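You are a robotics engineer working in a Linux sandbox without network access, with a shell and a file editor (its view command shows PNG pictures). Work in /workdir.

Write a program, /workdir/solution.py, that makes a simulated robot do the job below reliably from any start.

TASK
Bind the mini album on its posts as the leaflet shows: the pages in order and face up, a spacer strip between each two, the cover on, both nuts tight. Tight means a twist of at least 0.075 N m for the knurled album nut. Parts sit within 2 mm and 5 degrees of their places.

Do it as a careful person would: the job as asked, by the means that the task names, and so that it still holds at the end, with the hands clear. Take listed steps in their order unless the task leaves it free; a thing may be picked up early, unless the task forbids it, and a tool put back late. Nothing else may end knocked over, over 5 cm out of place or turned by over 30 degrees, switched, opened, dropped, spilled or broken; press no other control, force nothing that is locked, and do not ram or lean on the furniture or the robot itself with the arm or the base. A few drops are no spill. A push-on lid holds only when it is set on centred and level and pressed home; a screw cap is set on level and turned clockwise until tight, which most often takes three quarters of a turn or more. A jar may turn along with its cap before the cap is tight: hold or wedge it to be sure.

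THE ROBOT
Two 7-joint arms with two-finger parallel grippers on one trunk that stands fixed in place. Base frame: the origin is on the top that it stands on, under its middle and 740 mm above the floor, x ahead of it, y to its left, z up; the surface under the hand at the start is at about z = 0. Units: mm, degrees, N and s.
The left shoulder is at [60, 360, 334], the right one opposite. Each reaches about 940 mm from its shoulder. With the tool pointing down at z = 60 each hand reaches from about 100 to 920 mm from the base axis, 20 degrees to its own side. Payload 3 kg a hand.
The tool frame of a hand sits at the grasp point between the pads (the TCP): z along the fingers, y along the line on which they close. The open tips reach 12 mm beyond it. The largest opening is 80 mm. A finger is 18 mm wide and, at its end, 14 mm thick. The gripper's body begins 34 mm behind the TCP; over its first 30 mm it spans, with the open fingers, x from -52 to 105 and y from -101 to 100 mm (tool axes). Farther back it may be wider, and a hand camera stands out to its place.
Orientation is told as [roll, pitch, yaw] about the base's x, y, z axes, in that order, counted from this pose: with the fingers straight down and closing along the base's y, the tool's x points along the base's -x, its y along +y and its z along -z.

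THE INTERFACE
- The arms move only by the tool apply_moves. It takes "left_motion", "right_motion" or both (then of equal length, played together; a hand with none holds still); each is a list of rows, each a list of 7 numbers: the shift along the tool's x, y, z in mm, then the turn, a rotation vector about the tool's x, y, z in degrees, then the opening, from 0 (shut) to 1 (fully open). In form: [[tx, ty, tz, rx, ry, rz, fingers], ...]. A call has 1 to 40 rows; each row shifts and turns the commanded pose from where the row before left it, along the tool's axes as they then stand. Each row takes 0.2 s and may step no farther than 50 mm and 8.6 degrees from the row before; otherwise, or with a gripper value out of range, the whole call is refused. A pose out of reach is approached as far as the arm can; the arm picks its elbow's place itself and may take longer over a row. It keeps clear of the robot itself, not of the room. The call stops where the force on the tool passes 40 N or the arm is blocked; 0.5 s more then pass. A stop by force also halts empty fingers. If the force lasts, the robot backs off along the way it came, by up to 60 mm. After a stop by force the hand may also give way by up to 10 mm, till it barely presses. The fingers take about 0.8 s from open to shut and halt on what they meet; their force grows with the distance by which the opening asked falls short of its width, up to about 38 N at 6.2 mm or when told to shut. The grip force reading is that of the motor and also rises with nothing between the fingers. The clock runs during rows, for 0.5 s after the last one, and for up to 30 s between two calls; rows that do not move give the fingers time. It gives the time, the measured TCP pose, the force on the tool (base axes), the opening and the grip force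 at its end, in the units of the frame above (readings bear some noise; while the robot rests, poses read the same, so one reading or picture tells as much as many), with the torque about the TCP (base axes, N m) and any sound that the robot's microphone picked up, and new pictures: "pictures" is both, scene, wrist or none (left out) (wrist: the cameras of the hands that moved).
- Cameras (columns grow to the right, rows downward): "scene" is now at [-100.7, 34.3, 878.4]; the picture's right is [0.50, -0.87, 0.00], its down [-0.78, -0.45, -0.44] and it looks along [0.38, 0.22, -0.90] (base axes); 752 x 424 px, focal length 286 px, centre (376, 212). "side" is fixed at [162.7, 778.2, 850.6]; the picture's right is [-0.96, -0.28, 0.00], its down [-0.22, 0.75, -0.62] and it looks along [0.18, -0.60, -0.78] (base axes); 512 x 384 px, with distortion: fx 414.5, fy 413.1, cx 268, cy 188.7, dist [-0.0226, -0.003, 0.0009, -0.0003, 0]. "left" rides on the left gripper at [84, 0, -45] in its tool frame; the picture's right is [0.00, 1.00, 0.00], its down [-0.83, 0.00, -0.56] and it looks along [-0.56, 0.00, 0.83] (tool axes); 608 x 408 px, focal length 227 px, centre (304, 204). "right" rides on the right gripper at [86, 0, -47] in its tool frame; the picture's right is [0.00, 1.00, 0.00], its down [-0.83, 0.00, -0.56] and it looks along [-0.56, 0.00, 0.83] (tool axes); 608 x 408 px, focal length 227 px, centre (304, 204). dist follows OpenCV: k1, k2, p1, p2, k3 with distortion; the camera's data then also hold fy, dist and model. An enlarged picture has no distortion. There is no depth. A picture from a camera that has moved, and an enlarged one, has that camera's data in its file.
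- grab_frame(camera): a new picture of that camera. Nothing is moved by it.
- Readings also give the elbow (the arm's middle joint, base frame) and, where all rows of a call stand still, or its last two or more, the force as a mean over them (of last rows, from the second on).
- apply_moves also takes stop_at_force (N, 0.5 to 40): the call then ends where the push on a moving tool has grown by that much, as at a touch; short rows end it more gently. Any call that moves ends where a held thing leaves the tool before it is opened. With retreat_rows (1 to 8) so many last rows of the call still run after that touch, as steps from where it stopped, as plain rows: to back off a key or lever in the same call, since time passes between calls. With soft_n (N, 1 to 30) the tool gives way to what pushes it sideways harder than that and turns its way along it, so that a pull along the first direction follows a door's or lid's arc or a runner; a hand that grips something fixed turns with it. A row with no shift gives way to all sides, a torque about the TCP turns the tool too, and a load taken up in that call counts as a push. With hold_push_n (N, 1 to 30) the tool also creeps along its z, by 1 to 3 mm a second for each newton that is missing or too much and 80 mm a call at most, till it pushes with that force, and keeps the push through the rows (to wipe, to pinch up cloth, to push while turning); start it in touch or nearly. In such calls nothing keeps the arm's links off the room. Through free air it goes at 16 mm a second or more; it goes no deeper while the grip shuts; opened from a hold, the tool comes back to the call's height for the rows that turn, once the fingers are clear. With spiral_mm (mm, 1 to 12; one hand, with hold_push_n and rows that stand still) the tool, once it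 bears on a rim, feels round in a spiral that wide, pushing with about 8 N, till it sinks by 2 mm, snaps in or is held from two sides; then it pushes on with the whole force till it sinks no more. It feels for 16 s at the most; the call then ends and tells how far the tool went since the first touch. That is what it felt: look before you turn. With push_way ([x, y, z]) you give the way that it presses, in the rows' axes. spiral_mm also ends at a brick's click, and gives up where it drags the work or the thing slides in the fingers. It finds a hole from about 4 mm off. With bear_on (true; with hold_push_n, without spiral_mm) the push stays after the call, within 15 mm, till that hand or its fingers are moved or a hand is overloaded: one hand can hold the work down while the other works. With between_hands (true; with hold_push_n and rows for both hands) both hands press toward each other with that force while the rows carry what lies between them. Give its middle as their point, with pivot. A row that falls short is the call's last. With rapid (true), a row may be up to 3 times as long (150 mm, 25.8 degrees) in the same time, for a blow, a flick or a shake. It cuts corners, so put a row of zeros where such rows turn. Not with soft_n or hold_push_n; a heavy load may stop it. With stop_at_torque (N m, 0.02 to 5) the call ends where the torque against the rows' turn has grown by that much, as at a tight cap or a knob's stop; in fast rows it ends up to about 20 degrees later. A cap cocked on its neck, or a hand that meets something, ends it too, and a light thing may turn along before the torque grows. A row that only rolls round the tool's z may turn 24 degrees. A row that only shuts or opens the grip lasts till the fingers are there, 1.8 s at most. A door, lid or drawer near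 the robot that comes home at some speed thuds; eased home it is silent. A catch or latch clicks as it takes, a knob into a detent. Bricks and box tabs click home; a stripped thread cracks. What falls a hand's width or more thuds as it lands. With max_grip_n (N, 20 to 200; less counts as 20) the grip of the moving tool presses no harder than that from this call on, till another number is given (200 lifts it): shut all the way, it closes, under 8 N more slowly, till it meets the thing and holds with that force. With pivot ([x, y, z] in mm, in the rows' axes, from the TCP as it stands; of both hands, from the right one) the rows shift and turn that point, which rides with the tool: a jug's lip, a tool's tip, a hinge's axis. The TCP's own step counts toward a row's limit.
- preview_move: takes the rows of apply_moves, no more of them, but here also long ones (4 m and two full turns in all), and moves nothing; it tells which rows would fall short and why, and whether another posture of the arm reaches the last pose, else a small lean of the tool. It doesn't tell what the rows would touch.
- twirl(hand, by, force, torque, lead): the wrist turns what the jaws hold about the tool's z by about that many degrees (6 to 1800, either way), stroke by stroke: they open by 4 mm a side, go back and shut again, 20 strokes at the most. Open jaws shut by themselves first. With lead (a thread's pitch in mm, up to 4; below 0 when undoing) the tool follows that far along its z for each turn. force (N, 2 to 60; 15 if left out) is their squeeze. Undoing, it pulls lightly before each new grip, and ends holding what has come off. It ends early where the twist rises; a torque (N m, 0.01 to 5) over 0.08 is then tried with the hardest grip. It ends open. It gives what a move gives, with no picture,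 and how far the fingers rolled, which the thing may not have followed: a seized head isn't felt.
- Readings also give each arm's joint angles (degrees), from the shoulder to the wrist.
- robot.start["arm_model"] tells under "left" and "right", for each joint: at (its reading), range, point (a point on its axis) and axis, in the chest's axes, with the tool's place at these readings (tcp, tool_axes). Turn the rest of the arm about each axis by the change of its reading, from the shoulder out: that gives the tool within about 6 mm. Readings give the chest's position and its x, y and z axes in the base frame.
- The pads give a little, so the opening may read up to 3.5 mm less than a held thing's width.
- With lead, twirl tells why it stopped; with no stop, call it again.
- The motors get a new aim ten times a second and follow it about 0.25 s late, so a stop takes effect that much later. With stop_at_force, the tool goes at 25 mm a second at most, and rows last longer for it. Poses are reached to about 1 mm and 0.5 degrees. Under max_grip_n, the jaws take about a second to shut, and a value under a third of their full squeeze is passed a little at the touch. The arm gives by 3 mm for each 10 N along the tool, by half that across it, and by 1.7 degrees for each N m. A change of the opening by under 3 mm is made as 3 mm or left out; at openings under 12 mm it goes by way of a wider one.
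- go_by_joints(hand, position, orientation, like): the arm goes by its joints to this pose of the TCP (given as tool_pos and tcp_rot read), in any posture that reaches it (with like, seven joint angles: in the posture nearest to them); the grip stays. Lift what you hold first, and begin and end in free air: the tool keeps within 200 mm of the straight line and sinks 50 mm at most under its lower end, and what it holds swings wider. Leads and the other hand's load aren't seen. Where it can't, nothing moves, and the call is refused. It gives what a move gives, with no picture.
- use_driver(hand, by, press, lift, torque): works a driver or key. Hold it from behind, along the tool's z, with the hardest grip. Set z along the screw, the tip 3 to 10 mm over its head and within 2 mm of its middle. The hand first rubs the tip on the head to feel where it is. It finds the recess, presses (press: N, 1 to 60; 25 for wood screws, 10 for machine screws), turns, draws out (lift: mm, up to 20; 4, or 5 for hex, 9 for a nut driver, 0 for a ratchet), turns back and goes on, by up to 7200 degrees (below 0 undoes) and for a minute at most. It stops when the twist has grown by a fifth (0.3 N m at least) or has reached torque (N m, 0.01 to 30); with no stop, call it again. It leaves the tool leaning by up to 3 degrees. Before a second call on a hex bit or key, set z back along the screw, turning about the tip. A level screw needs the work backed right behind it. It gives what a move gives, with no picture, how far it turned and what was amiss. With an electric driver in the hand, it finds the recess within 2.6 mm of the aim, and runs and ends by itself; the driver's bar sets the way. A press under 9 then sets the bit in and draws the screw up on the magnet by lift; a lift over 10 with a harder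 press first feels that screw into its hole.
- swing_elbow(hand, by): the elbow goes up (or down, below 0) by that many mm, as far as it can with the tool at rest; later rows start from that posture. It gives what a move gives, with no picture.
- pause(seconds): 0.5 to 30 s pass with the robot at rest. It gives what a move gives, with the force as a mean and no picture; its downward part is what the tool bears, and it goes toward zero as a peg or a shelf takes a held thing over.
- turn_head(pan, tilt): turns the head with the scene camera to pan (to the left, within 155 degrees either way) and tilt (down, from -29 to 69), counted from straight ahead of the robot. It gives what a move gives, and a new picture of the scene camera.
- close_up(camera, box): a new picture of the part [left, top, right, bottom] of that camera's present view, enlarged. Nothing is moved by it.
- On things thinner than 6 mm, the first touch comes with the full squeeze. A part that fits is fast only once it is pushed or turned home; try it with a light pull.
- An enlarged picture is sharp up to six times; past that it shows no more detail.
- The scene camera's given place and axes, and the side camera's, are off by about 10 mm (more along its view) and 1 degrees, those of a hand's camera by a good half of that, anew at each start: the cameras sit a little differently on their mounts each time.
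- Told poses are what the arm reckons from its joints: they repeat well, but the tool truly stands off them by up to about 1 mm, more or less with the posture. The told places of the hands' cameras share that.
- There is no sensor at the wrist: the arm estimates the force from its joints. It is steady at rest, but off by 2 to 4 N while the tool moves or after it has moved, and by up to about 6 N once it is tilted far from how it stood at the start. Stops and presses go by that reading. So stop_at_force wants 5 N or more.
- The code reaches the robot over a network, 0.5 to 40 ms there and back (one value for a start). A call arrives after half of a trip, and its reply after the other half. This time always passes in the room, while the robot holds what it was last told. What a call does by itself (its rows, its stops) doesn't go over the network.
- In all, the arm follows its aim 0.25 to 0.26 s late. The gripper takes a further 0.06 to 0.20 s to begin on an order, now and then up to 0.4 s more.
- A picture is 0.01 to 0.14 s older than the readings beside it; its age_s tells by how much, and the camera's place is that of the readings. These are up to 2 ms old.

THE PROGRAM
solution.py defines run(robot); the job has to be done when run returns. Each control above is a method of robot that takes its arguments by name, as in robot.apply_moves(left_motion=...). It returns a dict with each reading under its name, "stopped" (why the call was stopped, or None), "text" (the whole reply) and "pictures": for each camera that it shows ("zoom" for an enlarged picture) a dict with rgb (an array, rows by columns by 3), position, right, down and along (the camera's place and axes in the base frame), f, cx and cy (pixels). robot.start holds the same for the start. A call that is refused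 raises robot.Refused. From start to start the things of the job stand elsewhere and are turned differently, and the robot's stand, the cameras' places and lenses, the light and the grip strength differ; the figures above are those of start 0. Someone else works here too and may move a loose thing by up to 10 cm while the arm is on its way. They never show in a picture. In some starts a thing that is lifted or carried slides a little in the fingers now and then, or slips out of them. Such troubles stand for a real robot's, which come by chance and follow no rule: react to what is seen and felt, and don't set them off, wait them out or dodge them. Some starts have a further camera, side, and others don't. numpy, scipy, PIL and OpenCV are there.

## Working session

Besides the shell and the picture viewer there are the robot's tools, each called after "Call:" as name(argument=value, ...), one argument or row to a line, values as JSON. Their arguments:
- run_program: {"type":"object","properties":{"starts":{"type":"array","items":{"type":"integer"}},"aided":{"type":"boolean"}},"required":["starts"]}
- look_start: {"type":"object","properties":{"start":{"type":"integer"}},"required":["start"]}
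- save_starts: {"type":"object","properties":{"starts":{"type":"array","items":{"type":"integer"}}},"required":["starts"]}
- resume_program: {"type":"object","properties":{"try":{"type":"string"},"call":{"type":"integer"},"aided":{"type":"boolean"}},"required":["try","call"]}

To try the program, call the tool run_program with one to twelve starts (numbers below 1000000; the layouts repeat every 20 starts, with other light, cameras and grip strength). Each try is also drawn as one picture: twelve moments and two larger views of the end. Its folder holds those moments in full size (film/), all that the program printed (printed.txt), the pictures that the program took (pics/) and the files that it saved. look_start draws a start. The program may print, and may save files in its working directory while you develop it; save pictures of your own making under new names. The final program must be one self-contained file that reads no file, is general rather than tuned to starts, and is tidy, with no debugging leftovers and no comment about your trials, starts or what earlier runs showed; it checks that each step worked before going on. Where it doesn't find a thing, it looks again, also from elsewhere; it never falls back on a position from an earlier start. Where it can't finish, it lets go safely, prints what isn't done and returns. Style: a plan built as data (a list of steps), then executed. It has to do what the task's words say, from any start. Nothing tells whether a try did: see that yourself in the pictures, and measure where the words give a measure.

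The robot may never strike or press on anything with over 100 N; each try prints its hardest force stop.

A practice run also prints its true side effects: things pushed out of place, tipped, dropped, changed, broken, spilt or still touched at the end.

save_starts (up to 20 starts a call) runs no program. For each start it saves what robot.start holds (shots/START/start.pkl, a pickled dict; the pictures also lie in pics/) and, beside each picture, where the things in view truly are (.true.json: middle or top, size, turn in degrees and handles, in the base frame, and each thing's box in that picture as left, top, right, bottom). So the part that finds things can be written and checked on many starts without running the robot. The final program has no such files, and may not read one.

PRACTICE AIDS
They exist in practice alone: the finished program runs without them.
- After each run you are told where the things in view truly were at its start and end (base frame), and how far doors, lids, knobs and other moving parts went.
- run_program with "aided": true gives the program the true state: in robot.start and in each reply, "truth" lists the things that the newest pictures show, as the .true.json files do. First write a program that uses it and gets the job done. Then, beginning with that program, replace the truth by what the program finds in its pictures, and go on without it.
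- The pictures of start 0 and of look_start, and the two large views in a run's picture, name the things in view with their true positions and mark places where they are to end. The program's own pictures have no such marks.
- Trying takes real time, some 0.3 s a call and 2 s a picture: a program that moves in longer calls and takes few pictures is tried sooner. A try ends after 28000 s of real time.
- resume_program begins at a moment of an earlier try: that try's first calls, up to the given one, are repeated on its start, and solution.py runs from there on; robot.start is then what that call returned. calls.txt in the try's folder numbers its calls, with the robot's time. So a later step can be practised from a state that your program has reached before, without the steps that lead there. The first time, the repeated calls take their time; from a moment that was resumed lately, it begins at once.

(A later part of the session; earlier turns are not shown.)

```bash
cd /workdir; ls; cat build.sh; wc -l src/*.py; ls tries 2>/dev/null | tail -15
```

```text
build.sh
dev
pics
runs
shots
solution.py
src
src_017
start0
#!/bin/bash
cd /workdir
if [ "$1" = final ]; then cat src/p1_vision.py src/p2_arm.py src/p3_job.py | grep -v '#D$' > solution.py
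else cat src/p1_vision.py src/p2_arm.py src/p3_job.py src/dbg.py > solution.py; fi
python3 -c "import solution" && wc -l solution.py
   76 src/dbg.py
  511 src/p1_vision.py
  228 src/p2_arm.py
  844 src/p3_job.py
 1659 total
```

```bash
cd /workdir; cat src/p1_vision.py
```

```text
"""Bind the mini album: pages in the leaflet's order, spacers between, cover on, nuts tight.

The right hand threads every part; the left hand brings over what lies beyond the right
one's reach. Everything is located with the hand cameras, by fitting the parts' edges.
Poses are 4 x 4 matrices in the base frame; units are mm, degrees and N.
"""
from collections import namedtuple
from itertools import product

import cv2
import numpy as np
from scipy.ndimage import gaussian_filter1d
from scipy.optimize import least_squares
from scipy.spatial.transform import Rotation

# ----------------------------------------------------------------------------- the kit

# A flat part's frame lies in the middle of its top face, x toward its holes, y along it.
Plate = namedtuple("Plate", "half_width thickness hole_x")
PAGE = Plate(27.0, 3.0, 18.5)
COVER = Plate(27.0, 4.0, 18.5)
SPACER = Plate(8.5, 4.0, 0.0)
HALF_LENGTH, BACK_THICKNESS = 62.5, 5.0
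HOLE_Y, HOLE_RADIUS = 40.0, 2.9
POST_HEIGHT, POST_RADIUS = 43.0, 2.5
TRINKET_HEIGHT, RISER_HEIGHT = 4.0, 8.0
NUT_HEIGHT, NUT_RADIUS, NUT_FACE_RADIUS, NUT_BORE_RADIUS = 12.0, 9.5, 8.7, 2.85
COLLAR_HEIGHT, COLLAR_RADIUS = 3.6, 7.5
THREAD_PITCH = 0.8

# Hue and range of colour strength, both against the grey of the craft board.
Kind = namedtuple("Kind", "plate hue strength")
KINDS = {
    "blue": Kind(PAGE, 198, (0.12, 1.2)),
    "pink": Kind(PAGE, 349, (0.22, 1.2)),
    "green": Kind(PAGE, 100, (0.15, 1.2)),
    "yellow": Kind(PAGE, 55, (0.40, 1.6)),
    "purple": Kind(PAGE, 272, (0.12, 1.2)),
    "cover": Kind(COVER, 35, (0.0, 0.30)),
    "spacer": Kind(SPACER, 35, (0.30, 1.2)),
    "nut": Kind(None, 42, (0.45, 2.5)),
}
PAGE_COLOURS = [name for name, kind in KINDS.items() if kind.plate is PAGE]

# ---------------------------------------------------------------------------- geometry

POINTING_DOWN = np.diag([-1.0, 1.0, -1.0, 1.0])


def frame(xyz=(0, 0, 0), rpy=(0, 0, 0)):
    pose = np.eye(4)
    pose[:3, :3] = Rotation.from_euler("xyz", rpy, degrees=True).as_matrix()
    pose[:3, 3] = xyz
    return pose


def tool_frame(xyz, rpy):
    return frame(xyz, rpy) @ POINTING_DOWN


def nudged(pose, step):
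    """The pose after a shift and a rotation vector in its own axes."""
    change = frame(step[:3])
    change[:3, :3] = Rotation.from_rotvec(step[3:], degrees=True).as_matrix()
    return pose @ change


def step_between(start, end):
    change = np.linalg.inv(start) @ end
    return np.r_[change[:3, 3], Rotation.from_matrix(change[:3, :3]).as_rotvec(degrees=True)]


def near(first, second, mm, degrees=180):
    step = step_between(first, second)
    return np.linalg.norm(step[:3]) <= mm and np.linalg.norm(step[3:]) <= degrees


def raised(pose, by):
    return frame((0, 0, by)) @ pose


def placed(pose, points):
    return np.asarray(points, float) @ pose[:3, :3].T + pose[:3, 3]


def within(pose, points):
    return (np.asarray(points, float) - pose[:3, 3]) @ pose[:3, :3]


def wrapped(angle):
    return (angle + 180) % 360 - 180


def heading(pose):
    return np.degrees(np.arctan2(-pose[0, 1], pose[1, 1]))


def tilt(pose):
    return np.degrees(np.arccos(min(1.0, abs(pose[2, 2]))))


def levelled(pose):
    return frame(pose[:3, 3], (0, 0, heading(pose)))


def grid(xs, ys, z=0.0):
    return np.stack(np.broadcast_arrays(np.asarray(xs, float)[:, None], np.asarray(ys, float), z), -1)


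def corners(xs, ys, zs):
    return np.array(list(product(xs, ys, zs)), float)


# ---------------------------------------------------------------------------- outlines
# An outline maps the camera's place, in the part's frame, to a list of edges.
# An edge is an array of points, each with its tangent.

def line(start, end, count):
    start, end = np.array(start, float), np.array(end, float)
    along = (end - start) / np.linalg.norm(end - start)
    return np.c_[np.linspace(start, end, count), np.tile(along, (count, 1))]


def circle(centre, radius, count):
    angle = np.linspace(0, 2 * np.pi, count, endpoint=False)
    cos, sin, zero = np.cos(angle), np.sin(angle), np.zeros(count)
    return np.c_[np.add(centre, radius * np.c_[cos, sin, zero]), -sin, cos, zero]


def flanks(eye, centre, radius, low, high, count):
    """The two lines that bound an upright cylinder as seen from the eye."""
    toward = eye[:2] - centre
    distance = max(np.linalg.norm(toward), 1.01 * radius)
    bearing, spread = np.arctan2(toward[1], toward[0]), np.arccos(radius / distance)
    feet = [centre + radius * np.array([np.cos(a), np.sin(a)]) for a in (bearing - spread, bearing + spread)]
    return [line([*foot, low], [*foot, high], count) for foot in feet]


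def plate_outline(plate, holes=True, at_foot=False):
    """The rim of the top face; at_foot takes the sides that face the camera at their foot instead."""
    w, l = plate.half_width, HALF_LENGTH
    bores = [circle((plate.hole_x, s * HOLE_Y, 0), HOLE_RADIUS, 16) for s in (-1, 1)] if holes else []

    def outline(eye):
        sides = [(s, -plate.thickness * (at_foot and s * eye[0] > w)) for s in (-1, 1)]
        ends = [(s, -plate.thickness * (at_foot and s * eye[1] > l)) for s in (-1, 1)]
        return ([line((s * w, 4 - l, z), (s * w, l - 4, z), 40) for s, z in sides]
                + [line((3 - w, s * l, z), (w - 3, s * l, z), 16) for s, z in ends] + bores)
    return outline


def posts_outline(stack_height):
    """The posts above the stack. The album's frame lies between their feet, on the back."""
    def outline(eye):
        return [edge for s in (-1, 1) for edge in flanks(
            eye, np.array([0, s * HOLE_Y]), POST_RADIUS, stack_height + 1, POST_HEIGHT - 2, 16)]
    return outline


def nut_outline(eye):
    """A nut's frame lies in the middle of its top face; its collar is at the bottom."""
    body = circle((0, 0, NUT_FACE_RADIUS - NUT_RADIUS), NUT_RADIUS - 0.1, 48)
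    collar = circle((0, 0, -NUT_HEIGHT), COLLAR_RADIUS, 48)
    slope = (body[:, :2] @ eye[:2] / NUT_RADIUS - NUT_RADIUS) / max(eye[2], 1)
    body[slope > 0, 2] = COLLAR_HEIGHT - NUT_HEIGHT
    return [circle((0, 0, 0), NUT_BORE_RADIUS, 24), circle((0, 0, 0), NUT_FACE_RADIUS, 48),
            body[slope > -0.7], collar[slope * COLLAR_HEIGHT > NUT_RADIUS - COLLAR_RADIUS + 0.5]]


# ---------------------------------------------------------------------------- pictures

class View:
    """A hand camera's picture, with the pose and the opening of the hand that took it."""

    def __init__(self, picture, arm):
        self.rgb = picture["rgb"].astype(np.float32)
        self.focal = picture["f"]
        self.centre = np.array([picture["cx"], picture["cy"]]) - 0.5
        self.told = frame(picture["position"])
        self.told[:3, :3] = Rotation.from_matrix(
            np.stack([picture["right"], picture["down"], picture["along"]], 1)).as_matrix()
        self.tool, self.width, self.mount = arm.pose, arm.width, arm.mount
        self.finger_margin = 2.5

    @property
    def camera(self):
        return self.told @ self.mount

    def project(self, points, mount=None):
        local = within(self.camera if mount is None else self.told @ mount, points)
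        return self.centre + self.focal * local[..., :2] / np.maximum(local[..., 2:], 1e-3)

    def colours(self, points):
        return self.sample(self.project(points))

    def sample(self, pixels):
        pixels = np.clip(pixels, -1e4, 1e4).astype(np.float32)
        flat = pixels.reshape(pixels.shape[0], -1, 2)
        colours = cv2.remap(self.rgb, flat, None, cv2.INTER_LINEAR, borderMode=cv2.BORDER_REPLICATE)
        return colours.reshape(*pixels.shape[:-1], 3)

    def shows(self, points):
        """Which points lie inside the picture and not behind a finger."""
        pixels = self.project(points)
        inside = np.all((pixels > 3) & (pixels < np.array(self.rgb.shape[1::-1]) - 4), -1)
        eye, local = within(self.tool, self.camera[:3, 3]), within(self.tool, points)
        for x in (10.0, 0.0, -10.0):
            share = (eye[0] - x) / np.maximum(eye[0] - local[..., :1], 1e-3)
            crossing = eye + share * (local - eye)
            out, depth = np.abs(crossing[..., 1]) - self.width / 2, crossing[..., 2]
            finger = (out > -self.finger_margin) & (out < 17 + 0.6 * np.maximum(0, 6 - depth)) & (depth < 14)
            inside &= ~((share[..., 0] < 1) & (finger | (depth < -25)))
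        return inside

    def find_edge(self, edge, reach, as_line=False):
        """Looks up to reach mm to both sides of an edge's points for where it truly lies.

        Gives the pixels found, the normals, the contrasts and the reach in pixels.
        """
        points = edge[:, :3]
        pixels = self.project(points)
        along = self.project(points + 0.05 * edge[:, 3:]) - pixels
        along /= np.linalg.norm(along, axis=1, keepdims=True) + 1e-9
        normal = along[:, ::-1] * (-1, 1)
        span = np.maximum(reach * self.focal / np.linalg.norm(points - self.camera[:3, 3], axis=1), 2.5)
        step = max(0.05, 0.4 / np.median(span))
        steps = np.arange(-int(1 / step) - 5, int(1 / step) + 6) * step
        across = pixels[:, None] + (span[:, None] * steps)[..., None] * normal[:, None]
        aside = (3 * step * span[:, None] * along)[:, None]
        profile = sum(self.sample(across + k * aside) for k in (-1, 0, 1)) / 3
        slope = 5 * np.linalg.norm(gaussian_filter1d(profile, 1.8, axis=1, order=1), axis=2)
        before, here, after, steps = slope[:, 4:-6], slope[:, 5:-5], slope[:, 6:-4], steps[5:-5]
        favour = np.exp(-0.7 * steps ** 2)
        if as_line:
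            favour = np.exp(-((steps - strongest_line(points, here, steps)[:, None]) / (3 * step)) ** 2)
        peaks = here * (here >= before) * (here > after)
        best = np.arange(len(points)), np.argmax(peaks * favour, 1)
        curve = np.minimum(before[best] - 2 * here[best] + after[best], -1e-6)
        offset = steps[best[1]] + step * np.clip(0.5 * (before[best] - after[best]) / curve, -0.5, 0.5)
        return pixels + (offset * span)[:, None] * normal, normal, peaks[best], span

    def misses(self, points, found, normal):
        """How far points fall from their edges, in pixels, and how that grows as they move."""
        local = within(self.camera, points)
        slant = local[:, :2] / local[:, 2:]
        growth = self.focal / local[:, 2:] * np.c_[normal, -(normal * slant).sum(1)]
        return ((self.project(points) - found) * normal).sum(1), growth @ self.camera[:3, :3].T


def strongest_line(points, contrast, steps):
    """For each point of a straight edge, the offset of the line that most points vote for."""
    share = np.linalg.norm(points - points[0], axis=1) / np.linalg.norm(points[-1] - points[0])
    first, last = (index.reshape(-1, 1) for index in np.indices((len(steps), len(steps))))
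    index = np.rint(first + share * (last - first)).astype(int)
    votes = np.sqrt(np.minimum(contrast, 120))[np.arange(len(points)), index].mean(1)
    votes *= 1 - 0.08 * (steps[first] ** 2 + steps[last] ** 2 + (steps[first] - steps[last]) ** 2)[:, 0]
    return steps[index[votes.argmax()]]


Fit = namedtuple("Fit", "pose support")
EDGE_CONTRAST = 12.0


def visible_edges(view, outline, pose):
    """For each edge of an outline at a pose, its visible points in the base frame."""
    edges = outline(within(pose, view.camera[:3, 3]))
    whole = np.vstack(edges)
    whole = np.c_[placed(pose, whole[:, :3]), whole[:, 3:] @ pose[:3, :3].T]
    cuts = np.cumsum([len(edge) for edge in edges])[:-1]
    return [edge[seen] for edge, seen in zip(np.split(whole, cuts), np.split(view.shows(whole[:, :3]), cuts))]


def support(views, outline, pose):
    """The share of an outline's edges that the pictures bear out."""
    hits = {}
    for view in views:
        edges = visible_edges(view, outline, pose)
        for number, edge in enumerate(edges):
            if len(edge) >= 5:
                found, normal, contrast, span = view.find_edge(edge, 1.5)
                miss = np.abs(view.misses(edge[:, :3], found, normal)[0])
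                hits.setdefault(number, []).extend((miss < np.maximum(0.8, 0.22 * span)) & (contrast > EDGE_CONTRAST))
    return sum(np.mean(hit) for hit in hits.values()) / max(len(hits), 0.8 * len(edges))


def fit(views, outline, pose, slack, reaches):
    """Moves a pose, by about slack at most, till its outline lies on the pictures' edges."""
    stiffness, moved = 1 / np.square(np.array(slack, float)), np.zeros(6)
    for reach in reaches:
        targets = []
        for view in views:
            matches = []
            for edge in visible_edges(view, outline, pose):
                if len(edge) >= 5:
                    straight = np.allclose(edge[0, 3:], edge[1, 3:])
                    if straight or np.ptp(edge[:, :3], axis=0).max() > 2.5 * reach:
                        matches.append((edge[:, :3], *view.find_edge(edge, reach, straight and reach > 1.4)))
            if matches:
                points, found, normal, contrast, span = (np.concatenate(column) for column in zip(*matches))
                targets.append((view, within(pose, points), found, normal, span, ramp(contrast, 0.6 * EDGE_CONTRAST, 2 * EDGE_CONTRAST)))
        for tolerance in (0.6, 0.3, 0.2, 0.12):
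            matrix, pull = np.diag(stiffness), stiffness * moved
            for view, local, found, normal, span, trust in targets:
                miss, growth = view.misses(placed(pose, local), found, normal)
                growth = growth @ pose[:3, :3]
                jacobian = np.c_[growth, np.radians(np.cross(local, growth))]
                weight = 0.25 * trust / ((tolerance * span) ** 2 + miss ** 2)
                matrix, pull = matrix + (jacobian.T * weight) @ jacobian, pull + jacobian.T @ (weight * miss)
            step = -np.linalg.solve(matrix, pull)
            pose, moved = nudged(pose, step), moved + step
    return Fit(pose, support(views, outline, pose))


def best_fit(views, outlines, poses, slack, reaches, enough=0.85):
    best = None
    for pose in poses:
        results = [fit(views, outline, pose, slack, reaches) for outline in outlines]
        best = max(([best] if best else []) + results, key=lambda result: result.support)
        if best.support >= enough:
            break
    return best


def outlines_of(name):
    plate = KINDS[name].plate
    return [plate_outline(plate), plate_outline(plate, at_foot=True)] if plate else [nut_outline]


# --------------------------------------------------------------------- finding the parts

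Sighting = namedtuple("Sighting", "name pose support")
CELL = 2.0
MAP_X, MAP_Y = np.arange(60, 640, CELL), np.arange(-420, 780, CELL)


def tones(rgb, grey):
    """Brightness, hue and colour strength against a neutral grey."""
    red, green, blue = np.moveaxis(np.log((rgb + 4) / (grey + 4)), -1, 0)
    a, b = red - (green + blue) / 2, 0.866 * (green - blue)
    return rgb.max(-1) / grey.max(), np.degrees(np.arctan2(b, a)), np.hypot(a, b)


def ramp(value, low, high):
    return np.clip((value - low) / (high - low), 0, 1)


def stands_out(brightness, hue, strength):
    """How unlike the craft board a colour is."""
    return np.maximum(ramp(brightness, 1.35, 1.8), ramp(strength * np.minimum(brightness, 1.2), 0.16, 0.28))


def likeness(name, brightness, hue, strength):
    kind = KINDS[name]
    low, high = kind.strength
    off = np.abs(wrapped(hue - kind.hue))
    if name == "cover":
        return ramp(brightness, 1.3, 1.7) * ramp(strength, high + 0.1, high) * ramp(off * strength, 12, 7)
    like = ramp(strength * brightness, 0.14, 0.24) * ramp(strength, low - 0.06, low + 0.04) * ramp(off, 36, 18)
    glare = ramp(brightness, 2.2, 2.6) * ramp(strength, 0.4, 0.3)
    return np.maximum(like, glare) if name == "nut" else like


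def cell_mask(shape_test, radius):
    steps = np.arange(-(radius // CELL), radius // CELL + 1) * CELL
    mask = shape_test(*np.meshgrid(steps, steps, indexing="ij")).astype(np.float32)
    return mask / mask.sum()


def plate_template(plate, yaw):
    cos, sin = np.cos(np.radians(yaw)), np.sin(np.radians(yaw))

    def beyond(x, y):
        return np.maximum(np.abs(cos * x + sin * y) - plate.half_width, np.abs(cos * y - sin * x) - HALF_LENGTH)
    return (cell_mask(lambda x, y: beyond(x, y) < -1, 82)
            - cell_mask(lambda x, y: np.abs(beyond(x, y) - 6) < 4, 82))


def nut_template():
    return (cell_mask(lambda x, y: np.hypot(x, y) < NUT_RADIUS, 20)
            - 2 * cell_mask(lambda x, y: np.abs(np.hypot(x, y) - 17) < 2.5, 20))


class TopView:
    """A picture redrawn as seen from straight above, on the plane at a given height."""

    def __init__(self, view, height, board=None, around=None, radius=150):
        self.view, self.height = view, height
        self.xs, self.ys = MAP_X, MAP_Y
        if around is not None:
            self.xs, self.ys = (c + np.arange(-radius, radius, CELL) for c in around[:2])
        points = grid(self.xs, self.ys, height)
        self.seen = view.shows(points)
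        self.rgb = sum(view.colours(points + (dx, dy, 0)) for dx in (-0.5, 0.5) for dy in (-0.5, 0.5)) / 4
        self.grey = board_grey(view, board)
        self.tones = tones(self.rgb, self.grey)

    def candidates(self, name, count):
        """The places that look most like that kind of part, best first."""
        plate = KINDS[name].plate
        evidence = np.where(self.seen, (stands_out(*self.tones) + likeness(name, *self.tones)) / 2, 0.3).astype(np.float32)
        yaws = np.arange(-90, 90, 5) if plate else [0]
        scores = np.array([cv2.filter2D(evidence, -1, plate_template(plate, yaw) if plate else nut_template())
                           for yaw in yaws])
        score, poses = scores.max(0) * self.seen, []
        while len(poses) < count and score.max() > 0.2:
            i, j = np.unravel_index(score.argmax(), score.shape)
            poses.append(frame((self.xs[i], self.ys[j], self.height), (0, 0, yaws[scores[:, i, j].argmax()])))
            local = np.abs(within(poses[-1], grid(self.xs, self.ys, self.height)))
            score[(local[..., 0] < (plate.half_width + 6 if plate else 14)) & (local[..., 1] < (45 if plate else 14))] = 0
        return poses

    def sightings(self, name, count=6):
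        found = []
        for pose in self.candidates(name, count):
            sighting = examine(self.view, self.grey, name, pose)
            if sighting and not any(near(sighting.pose, other.pose, 8) for other in found):
                found.append(sighting)
        return found


def board_grey(view, board):
    """The colour of the craft board: the largest dark thing in the work area."""
    points = board.points if board else grid(MAP_X[::4], MAP_Y[::4])
    colours = view.colours(points)[view.shows(points)]
    if len(colours) < 20:
        colours = view.rgb[::8, ::8].reshape(-1, 3)
    colours = colours[np.argsort(colours.sum(1))]
    low, high = (0.2, 0.5) if board else (0.1, 0.25)
    return np.median(colours[int(low * len(colours)):int(high * len(colours))], 0) + 1e-3


def spot_contrast(view, pose, centres, inner, outer):
    """How much round spots on a part, such as its holes, differ from their surroundings."""
    contrasts = []
    for centre in centres:
        spot, around = (placed(pose, circle(centre, r, 16)[:, :3]) for r in (inner, outer))
        if view.shows(spot).all():
            spot, around = (np.median(view.colours(points), 0) for points in (spot, around))
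            contrasts.append(np.linalg.norm(spot - around) / (np.linalg.norm(around) + 1))
    return np.mean(contrasts) if contrasts else 0.0


def hole_contrast(view, plate, pose):
    return spot_contrast(view, pose, [(plate.hole_x, s * HOLE_Y, 0) for s in (-1, 1)], 1.2, 5.0)


def has_colour(view, grey, name, pose):
    """Whether the face of a plate at this pose, beside any trinket, has that part's colour."""
    plate = KINDS[name].plate
    points = placed(pose, grid(np.linspace(-0.8, 0.8, 12) * plate.half_width, np.r_[-58:-22:2, 24:60:2]))
    colours = view.colours(points)[view.shows(points)]
    if len(colours) < 100 or stands_out(*tones(colours, grey)).mean() < 0.7:
        return False
    if np.mean(colours.max(1) < 250) > 0.15:
        colours = colours[colours.max(1) < 250]
    shades = tones(colours, grey)
    votes = {rival: likeness(rival, *shades).mean() for rival in PAGE_COLOURS + ["cover", name]}
    if plate is SPACER:
        return votes[name] > 0.55 and np.median(shades[1]) < (KINDS[name].hue + KINDS["yellow"].hue) / 2 + 2
    return votes[name] == max(votes.values()) and votes[name] > (0.3 if name == "cover" else 0.55)


LOOSE = (12, 12, 10, 8, 8, 10)


def examine(view, grey, name, pose):
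    """Fits that kind of part at a likely place. Gives a sighting if it is truly there."""
    plate = KINDS[name].plate
    if plate is None:
        starts = [along_ray(view, pose, rise) for rise in (3, 9, -3)]
        result = best_fit([view], [nut_outline], starts, (5, 5, 5, 1, 1, 1), (3, 2, 1, 0.6), 0.7)
        real = result.support > 0.5 and spot_contrast(view, result.pose, [(0, 0, 0)], 1.0, 6.0) > 0.2
        return Sighting(name, *result) if real else None
    face = placed(pose, grid(np.linspace(-0.6, 0.6, 5) * plate.half_width, np.arange(-50, 51, 5)))
    if likeness(name, *tones(view.colours(face), grey)).mean() < 0.15:
        return None
    starts = [along_ray(view, pose, rise) @ frame((0, slide, 0)) for slide in (0, 7, -7) for rise in (0, 10, -8)]
    rough = best_fit([view], [plate_outline(plate, holes=False)], starts, LOOSE, (7, 4, 2), 0.8)
    pose = max((rough.pose, rough.pose @ frame(rpy=(0, 0, 180))), key=lambda p: hole_contrast(view, plate, p))
    result = best_fit([view], outlines_of(name), [pose], LOOSE, (2, 1.5, 1, 0.6))
    real = result.support > 0.6 and has_colour(view, grey, name, result.pose)
    if plate is SPACER:
        real = real and hole_contrast(view, plate, result.pose) > 0.2
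    return Sighting(name, *result) if real else None


def along_ray(view, pose, rise):
    """The pose moved up by that much, along the camera's line of sight."""
    ray = pose[:3, 3] - view.camera[:3, 3]
    return frame(ray * rise / ray[2]) @ pose


class Board:
    """The craft board's extent, from a picture that shows most of it."""

    def __init__(self, view, height=0.0):
        top = TopView(view, height)
        dark = ((top.tones[0] < 1.5) & (top.tones[2] < 0.17) & top.seen).astype(np.uint8)
        count, labels, stats, _ = cv2.connectedComponentsWithStats(cv2.morphologyEx(dark, cv2.MORPH_OPEN, np.ones((4, 4))))
        self.found = count > 1 and stats[1:, cv2.CC_STAT_AREA].max() * CELL ** 2 > 60000
        if self.found:
            mat = labels == 1 + stats[1:, cv2.CC_STAT_AREA].argmax()
            rows, columns = np.flatnonzero(mat.sum(1) > 80), np.flatnonzero(mat.sum(0) > 15)
            self.low = np.array([top.xs[rows[0]], top.ys[columns[0]]])
            self.high = np.array([top.xs[rows[-1]], top.ys[columns[-1]]])
            self.middle = (self.low + self.high) / 2
            self.height = height

    @property
    def points(self):
        return grid(*(np.arange(low + 8, high - 8, 6) for low, high in zip(self.low, self.high)), self.height)
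```

```bash
cd /workdir; cat src/p2_arm.py
```

```text
def leaflet_order(view, board):
    """The pages' colours in the order of the leaflet's steps, or None if it can't be read.

    Each step draws its new page in full colour, and the pages that are already on paler.
    """
    slope, across = np.arange(340, 20, -1.5), board.middle[1] + np.arange(450, -450, -1.5)
    points = grid(slope, across)
    points[..., 2] = points[..., 0] * np.cos(np.radians(30))
    points[..., 0] = board.high[0] + 20 + points[..., 0] * np.sin(np.radians(30))
    rgb, seen = cv2.GaussianBlur(view.colours(points), (0, 0), 1), view.shows(points)
    brightness, _, strength = tones(rgb, board_grey(view, board))
    paper = seen & (brightness > 1.4) & (strength < 0.25)
    if paper.mean() < 0.05:
        return None
    brightness, hue, strength = tones(rgb, np.median(rgb[paper], 0))
    paper = (seen & (brightness > 0.7) & (strength < 0.12)).astype(np.float32)
    above = np.roll(cv2.blur(paper, (50, 8)), 17, 0)
    beside = np.minimum(*(np.roll(cv2.blur(paper, (8, 24)), shift, 1) for shift in (-27, 27)))
    printed = ramp(above, 0.2, 0.4) * ramp(beside, 0.1, 0.25)
    places = {}
    for name in PAGE_COLOURS:
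        ink = seen * np.minimum(strength, 1.2) * ramp(np.abs(wrapped(hue - KINDS[name].hue)), 24, 12)
        score = cv2.blur(ink.astype(np.float32), (30, 9)) * printed
        row, column = np.unravel_index(score.argmax(), score.shape)
        best = score[row, column]
        score[max(0, row - 25):row + 25, max(0, column - 35):column + 35] = 0
        debug(f"  leaflet {name} {row} {column} {best:.2f} {score.max():.2f}")  #D
        if best < 0.12 or score.max() > 0.85 * best:
            return None
        places[name] = row, column
    top = min(row for row, _ in places.values())
    cells = {name: (round((row - top) / 58), column) for name, (row, column) in places.items()}
    if np.ptp([column for _, column in cells.values()]) > 280 or max(row for row, _ in cells.values()) > 2:
        return None
    return sorted(cells, key=cells.get)


def solve_mount(views, poses):
    """How a hand camera truly sits, from its fits of one page in several views.

    Gives the correction of the camera's told place, the worst remaining miss and
    how uncertain the views leave the camera's place, both in mm.
    """
    marks = corners((-PAGE.half_width, PAGE.half_width), (-HALF_LENGTH + 10, HALF_LENGTH - 10), (0,))
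    poses = [turned_toward(pose, poses[0]) for pose in poses]
    seen = [view.project(placed(pose, marks)) for view, pose in zip(views, poses)]
    scales = [np.linalg.norm(pose[:3, 3] - view.camera[:3, 3]) / view.focal for view, pose in zip(views, poses)]

    def misses(x):
        mount, points = nudged(np.eye(4), x[:6]), placed(nudged(poses[0], x[6:]), marks)
        return np.array([(view.project(points, mount) - pixels) * scale
                         for view, pixels, scale in zip(views, seen, scales)])

    def residuals(x):
        return np.r_[misses(x).ravel() / 0.2, x[:6] / (5, 5, 5, 0.8, 0.8, 0.8)]
    solution = least_squares(residuals, np.zeros(12))
    x, doubt = solution.x, np.sqrt(np.diag(np.linalg.inv(solution.jac.T @ solution.jac))[:3].max())
    debug(f"  mount {x[:6].round(2)} page {show(nudged(poses[0], x[6:]))} miss {np.abs(misses(x)).max((1, 2)).round(2)} doubt {doubt:.2f}")  #D
    return nudged(np.eye(4), x[:6]), np.abs(misses(x)).max(), doubt


def turned_toward(pose, other):
    """The pose or its half turn, whichever points the way the other does."""
    return pose if pose[:3, 1] @ other[:3, 1] >= 0 else pose @ frame(rpy=(0, 0, 180))


# -------------------------------------------------------------------------------- arms

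class Mishap(Exception):
    """An attempt went wrong and may be made again."""


class Unfinished(Exception):
    """A step can't be completed."""


TIP = 12.0
FULL_OPENING = 80.0
SHOULDER, WRIST = np.array([60.0, 360.0, 334.0]), np.array([0.0, 0.0, -207.0])
HAND = np.vstack([corners((-35, 35), (-101, 101), (-34, -64)), corners((-52, 105), (-50, 50), (-34, -64))])


class Arm:
    def __init__(self, robot, side):
        self.robot, self.side = robot, side
        self.outward = 1 if side == "left" else -1
        self.mount = np.eye(4)
        self.opening = FULL_OPENING
        self.parked = False
        self.load = None
        self.note(robot.start)
        self.first_view = View(robot.start["pictures"][side], self)

    def note(self, reply):
        self.pose = tool_frame(reply[self.side + "_tool_pos"], reply[self.side + "_tcp_rot"])
        self.width = reply[self.side + "_gripper_width"]
        self.reply = reply
        return reply["stopped"]

    @property
    def twisted(self):
        """Whether the upper arm has rolled far from the posture with the elbow straight up."""
        return abs(self.reply[self.side + "_joint angles"][2]) > 55

    def rows(self, way, pace, turn=8.0):
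        rows, start = [], self.pose
        for end in way:
            shift, spin = end[:3, 3] - start[:3, 3], step_between(start, end)[3:]
            count = int(max(1, np.ceil(np.linalg.norm(shift) / pace), np.ceil(np.linalg.norm(spin) / turn)))
            for i in range(count):
                axes = nudged(start, np.r_[0, 0, 0, spin * i / count])[:3, :3]
                rows.append([float(v) for v in (*(shift @ axes / count), *(spin / count), self.opening / FULL_OPENING)])
            start = end
        return rows

    def might_reach(self, pose):
        """A rough test that spares previews: the wrist is neither too near the shoulder nor too far."""
        reach = placed(pose, WRIST) - SHOULDER * (1, self.outward, 1)
        return np.linalg.norm(reach) > 240 and np.linalg.norm(reach[:2]) < 840

    def preview(self, way):
        """Whether the arm can go this way, and if not, whether it can stand at its end at all."""
        try:
            text = self.robot.preview_move(**{self.side + "_motion": self.rows(way, 2000, 180)})["text"]
        except self.robot.Refused:
            return False, True
        debug_preview(self, way, text)  #D
        return "every row is in reach" in text, "no clear posture" not in text

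    def follow(self, way, pace=40, **options):
        """Moves along the poses. Gives the reason if it did not get to the last."""
        rows = self.rows(way, pace)
        self.parked = False
        for first in range(0, len(rows), 40):
            stopped = self.note(self.robot.apply_moves(**{self.side + "_motion": rows[first:first + 40]}, **options))
            if stopped:
                debug(f"    stopped {self.side} {show(self.pose)} w {self.width}: {stopped[:110]}")  #D
                return stopped
        if not near(self.pose, way[-1], 8, 8) and "hold_push_n" not in options: debug(f"    short {self.side} {show(self.pose)} of {show(way[-1])} {self.reply['text'].split('head pan')[-1]!r}")  #D
        return None if near(self.pose, way[-1], 8, 8) else "the arm fell short"

    def go_by_joints(self, goal):
        """Goes to an upright pose, into the posture with the elbow straight up. Tells whether it could."""
        x, y = goal[:2, 3] - SHOULDER[:2] * (1, self.outward)
        bearing, yaw = float(np.degrees(np.arctan2(y, x))), float(heading(goal))
        like = [-self.outward * bearing, 0, 0, 130, 0, 50, self.outward * (yaw - bearing)]
        try:
            self.note(self.robot.go_by_joints(hand=self.side, position=goal[:3, 3].tolist(),
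                                              orientation=[0, 0, yaw], like=like))
        except self.robot.Refused:
            debug(f"    go_by_joints {self.side} refused {sys.exc_info()[1]} from {show(self.pose)} {self.reply[self.side + '_joint angles']}")  #D
            return False
        debug(f"    by joints {self.side} {show(self.pose)} {self.reply[self.side + '_joint angles']} {self.reply['stopped']}")  #D
        self.parked = False
        return near(self.pose, goal, 20)

    def raise_elbow(self):
        try:
            self.note(self.robot.swing_elbow(hand=self.side, by=200))
        except self.robot.Refused:
            debug(f"    swing refused {sys.exc_info()[1]}")  #D
            pass

    def rise(self, by, pace=15, **options):
        return self.follow([raised(self.pose, by)], pace, **options)

    def descend(self, goal, force=7):
        """Goes down to a pose, or till it touches. Gives the height left."""
        self.follow([goal], 3, stop_at_force=force)
        return self.pose[2, 3] - goal[2, 3]

    def lower(self, by, force=7):
        return self.descend(raised(self.pose, -by), force)

    def wiggle(self, radius):
        """Circles about its place while pressing down lightly, to get a hole past a ledge."""
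        turns = np.linspace(0, 4 * np.pi, 17)
        way = [nudged(self.pose, radius * np.array([np.cos(a), np.sin(a), 0, 0, 0, 0.5 * np.sin(1.5 * a)])) for a in turns]
        self.follow(way + [self.pose], hold_push_n=5)

    def settle(self, goal, mm=0.35, degrees=0.35):
        """Creeps to a pose against the joints' friction."""
        for _ in range(6):
            step = step_between(self.pose, goal)
            if near(self.pose, goal, mm, degrees):
                break
            self.follow([nudged(self.pose, step * (0.7 if near(self.pose, goal, 1.5, 1.5) else 1))], 15)

    def jaws(self, opening):
        self.opening = opening
        self.follow([self.pose])

    def look(self, points=None, margin=6, most=5):
        """A new picture, enlarged to the points and a margin in mm around them, if given."""
        if points is None:
            reply = self.robot.grab_frame(camera=self.side)
        else:
            first = self.first_view
            points = (points[:, None] + corners(*[(-margin, margin)] * 3)).reshape(-1, 3)
            pixels = first.project(placed(first.tool, within(self.pose, points)), self.mount)
            size = np.array(first.rgb.shape[1::-1], float)
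            low, high = np.clip(pixels.min(0), 0, size), np.clip(pixels.max(0), 0, size)
            box = size * max(((high - low) / size).max(), 1 / most)
            low = np.clip((low + high - box) / 2, 0, size - box)
            reply = self.robot.close_up(camera=self.side, box=[float(v) for v in (*low, *(low + box))])
        debug_picture(self, reply)  #D
        return View(next(iter(reply["pictures"].values())), self)


def sweep(stations, turn):
    """Poses along straight legs between stations, turning evenly about the vertical."""
    start, end = stations[0], stations[-1]
    lean = step_between(start, frame(rpy=(0, 0, -turn)) @ end)[3:]
    places = np.array([station[:3, 3] for station in stations])
    marks = np.r_[0, np.cumsum(np.linalg.norm(np.diff(places, axis=0), axis=1) + 1)]
    marks /= marks[-1]
    way = []
    for share in np.union1d(marks[1:], np.linspace(0, 1, int(abs(turn) // 60) + 2)[1:]):
        pose = frame(rpy=(0, 0, turn * share)) @ nudged(start, np.r_[0, 0, 0, lean * share])
        pose[:3, 3] = [np.interp(share, marks, axis) for axis in places.T]
        way.append(pose)
    return way


def at_least(pose, height):
    return raised(pose, max(0, height - pose[2, 3]))
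```

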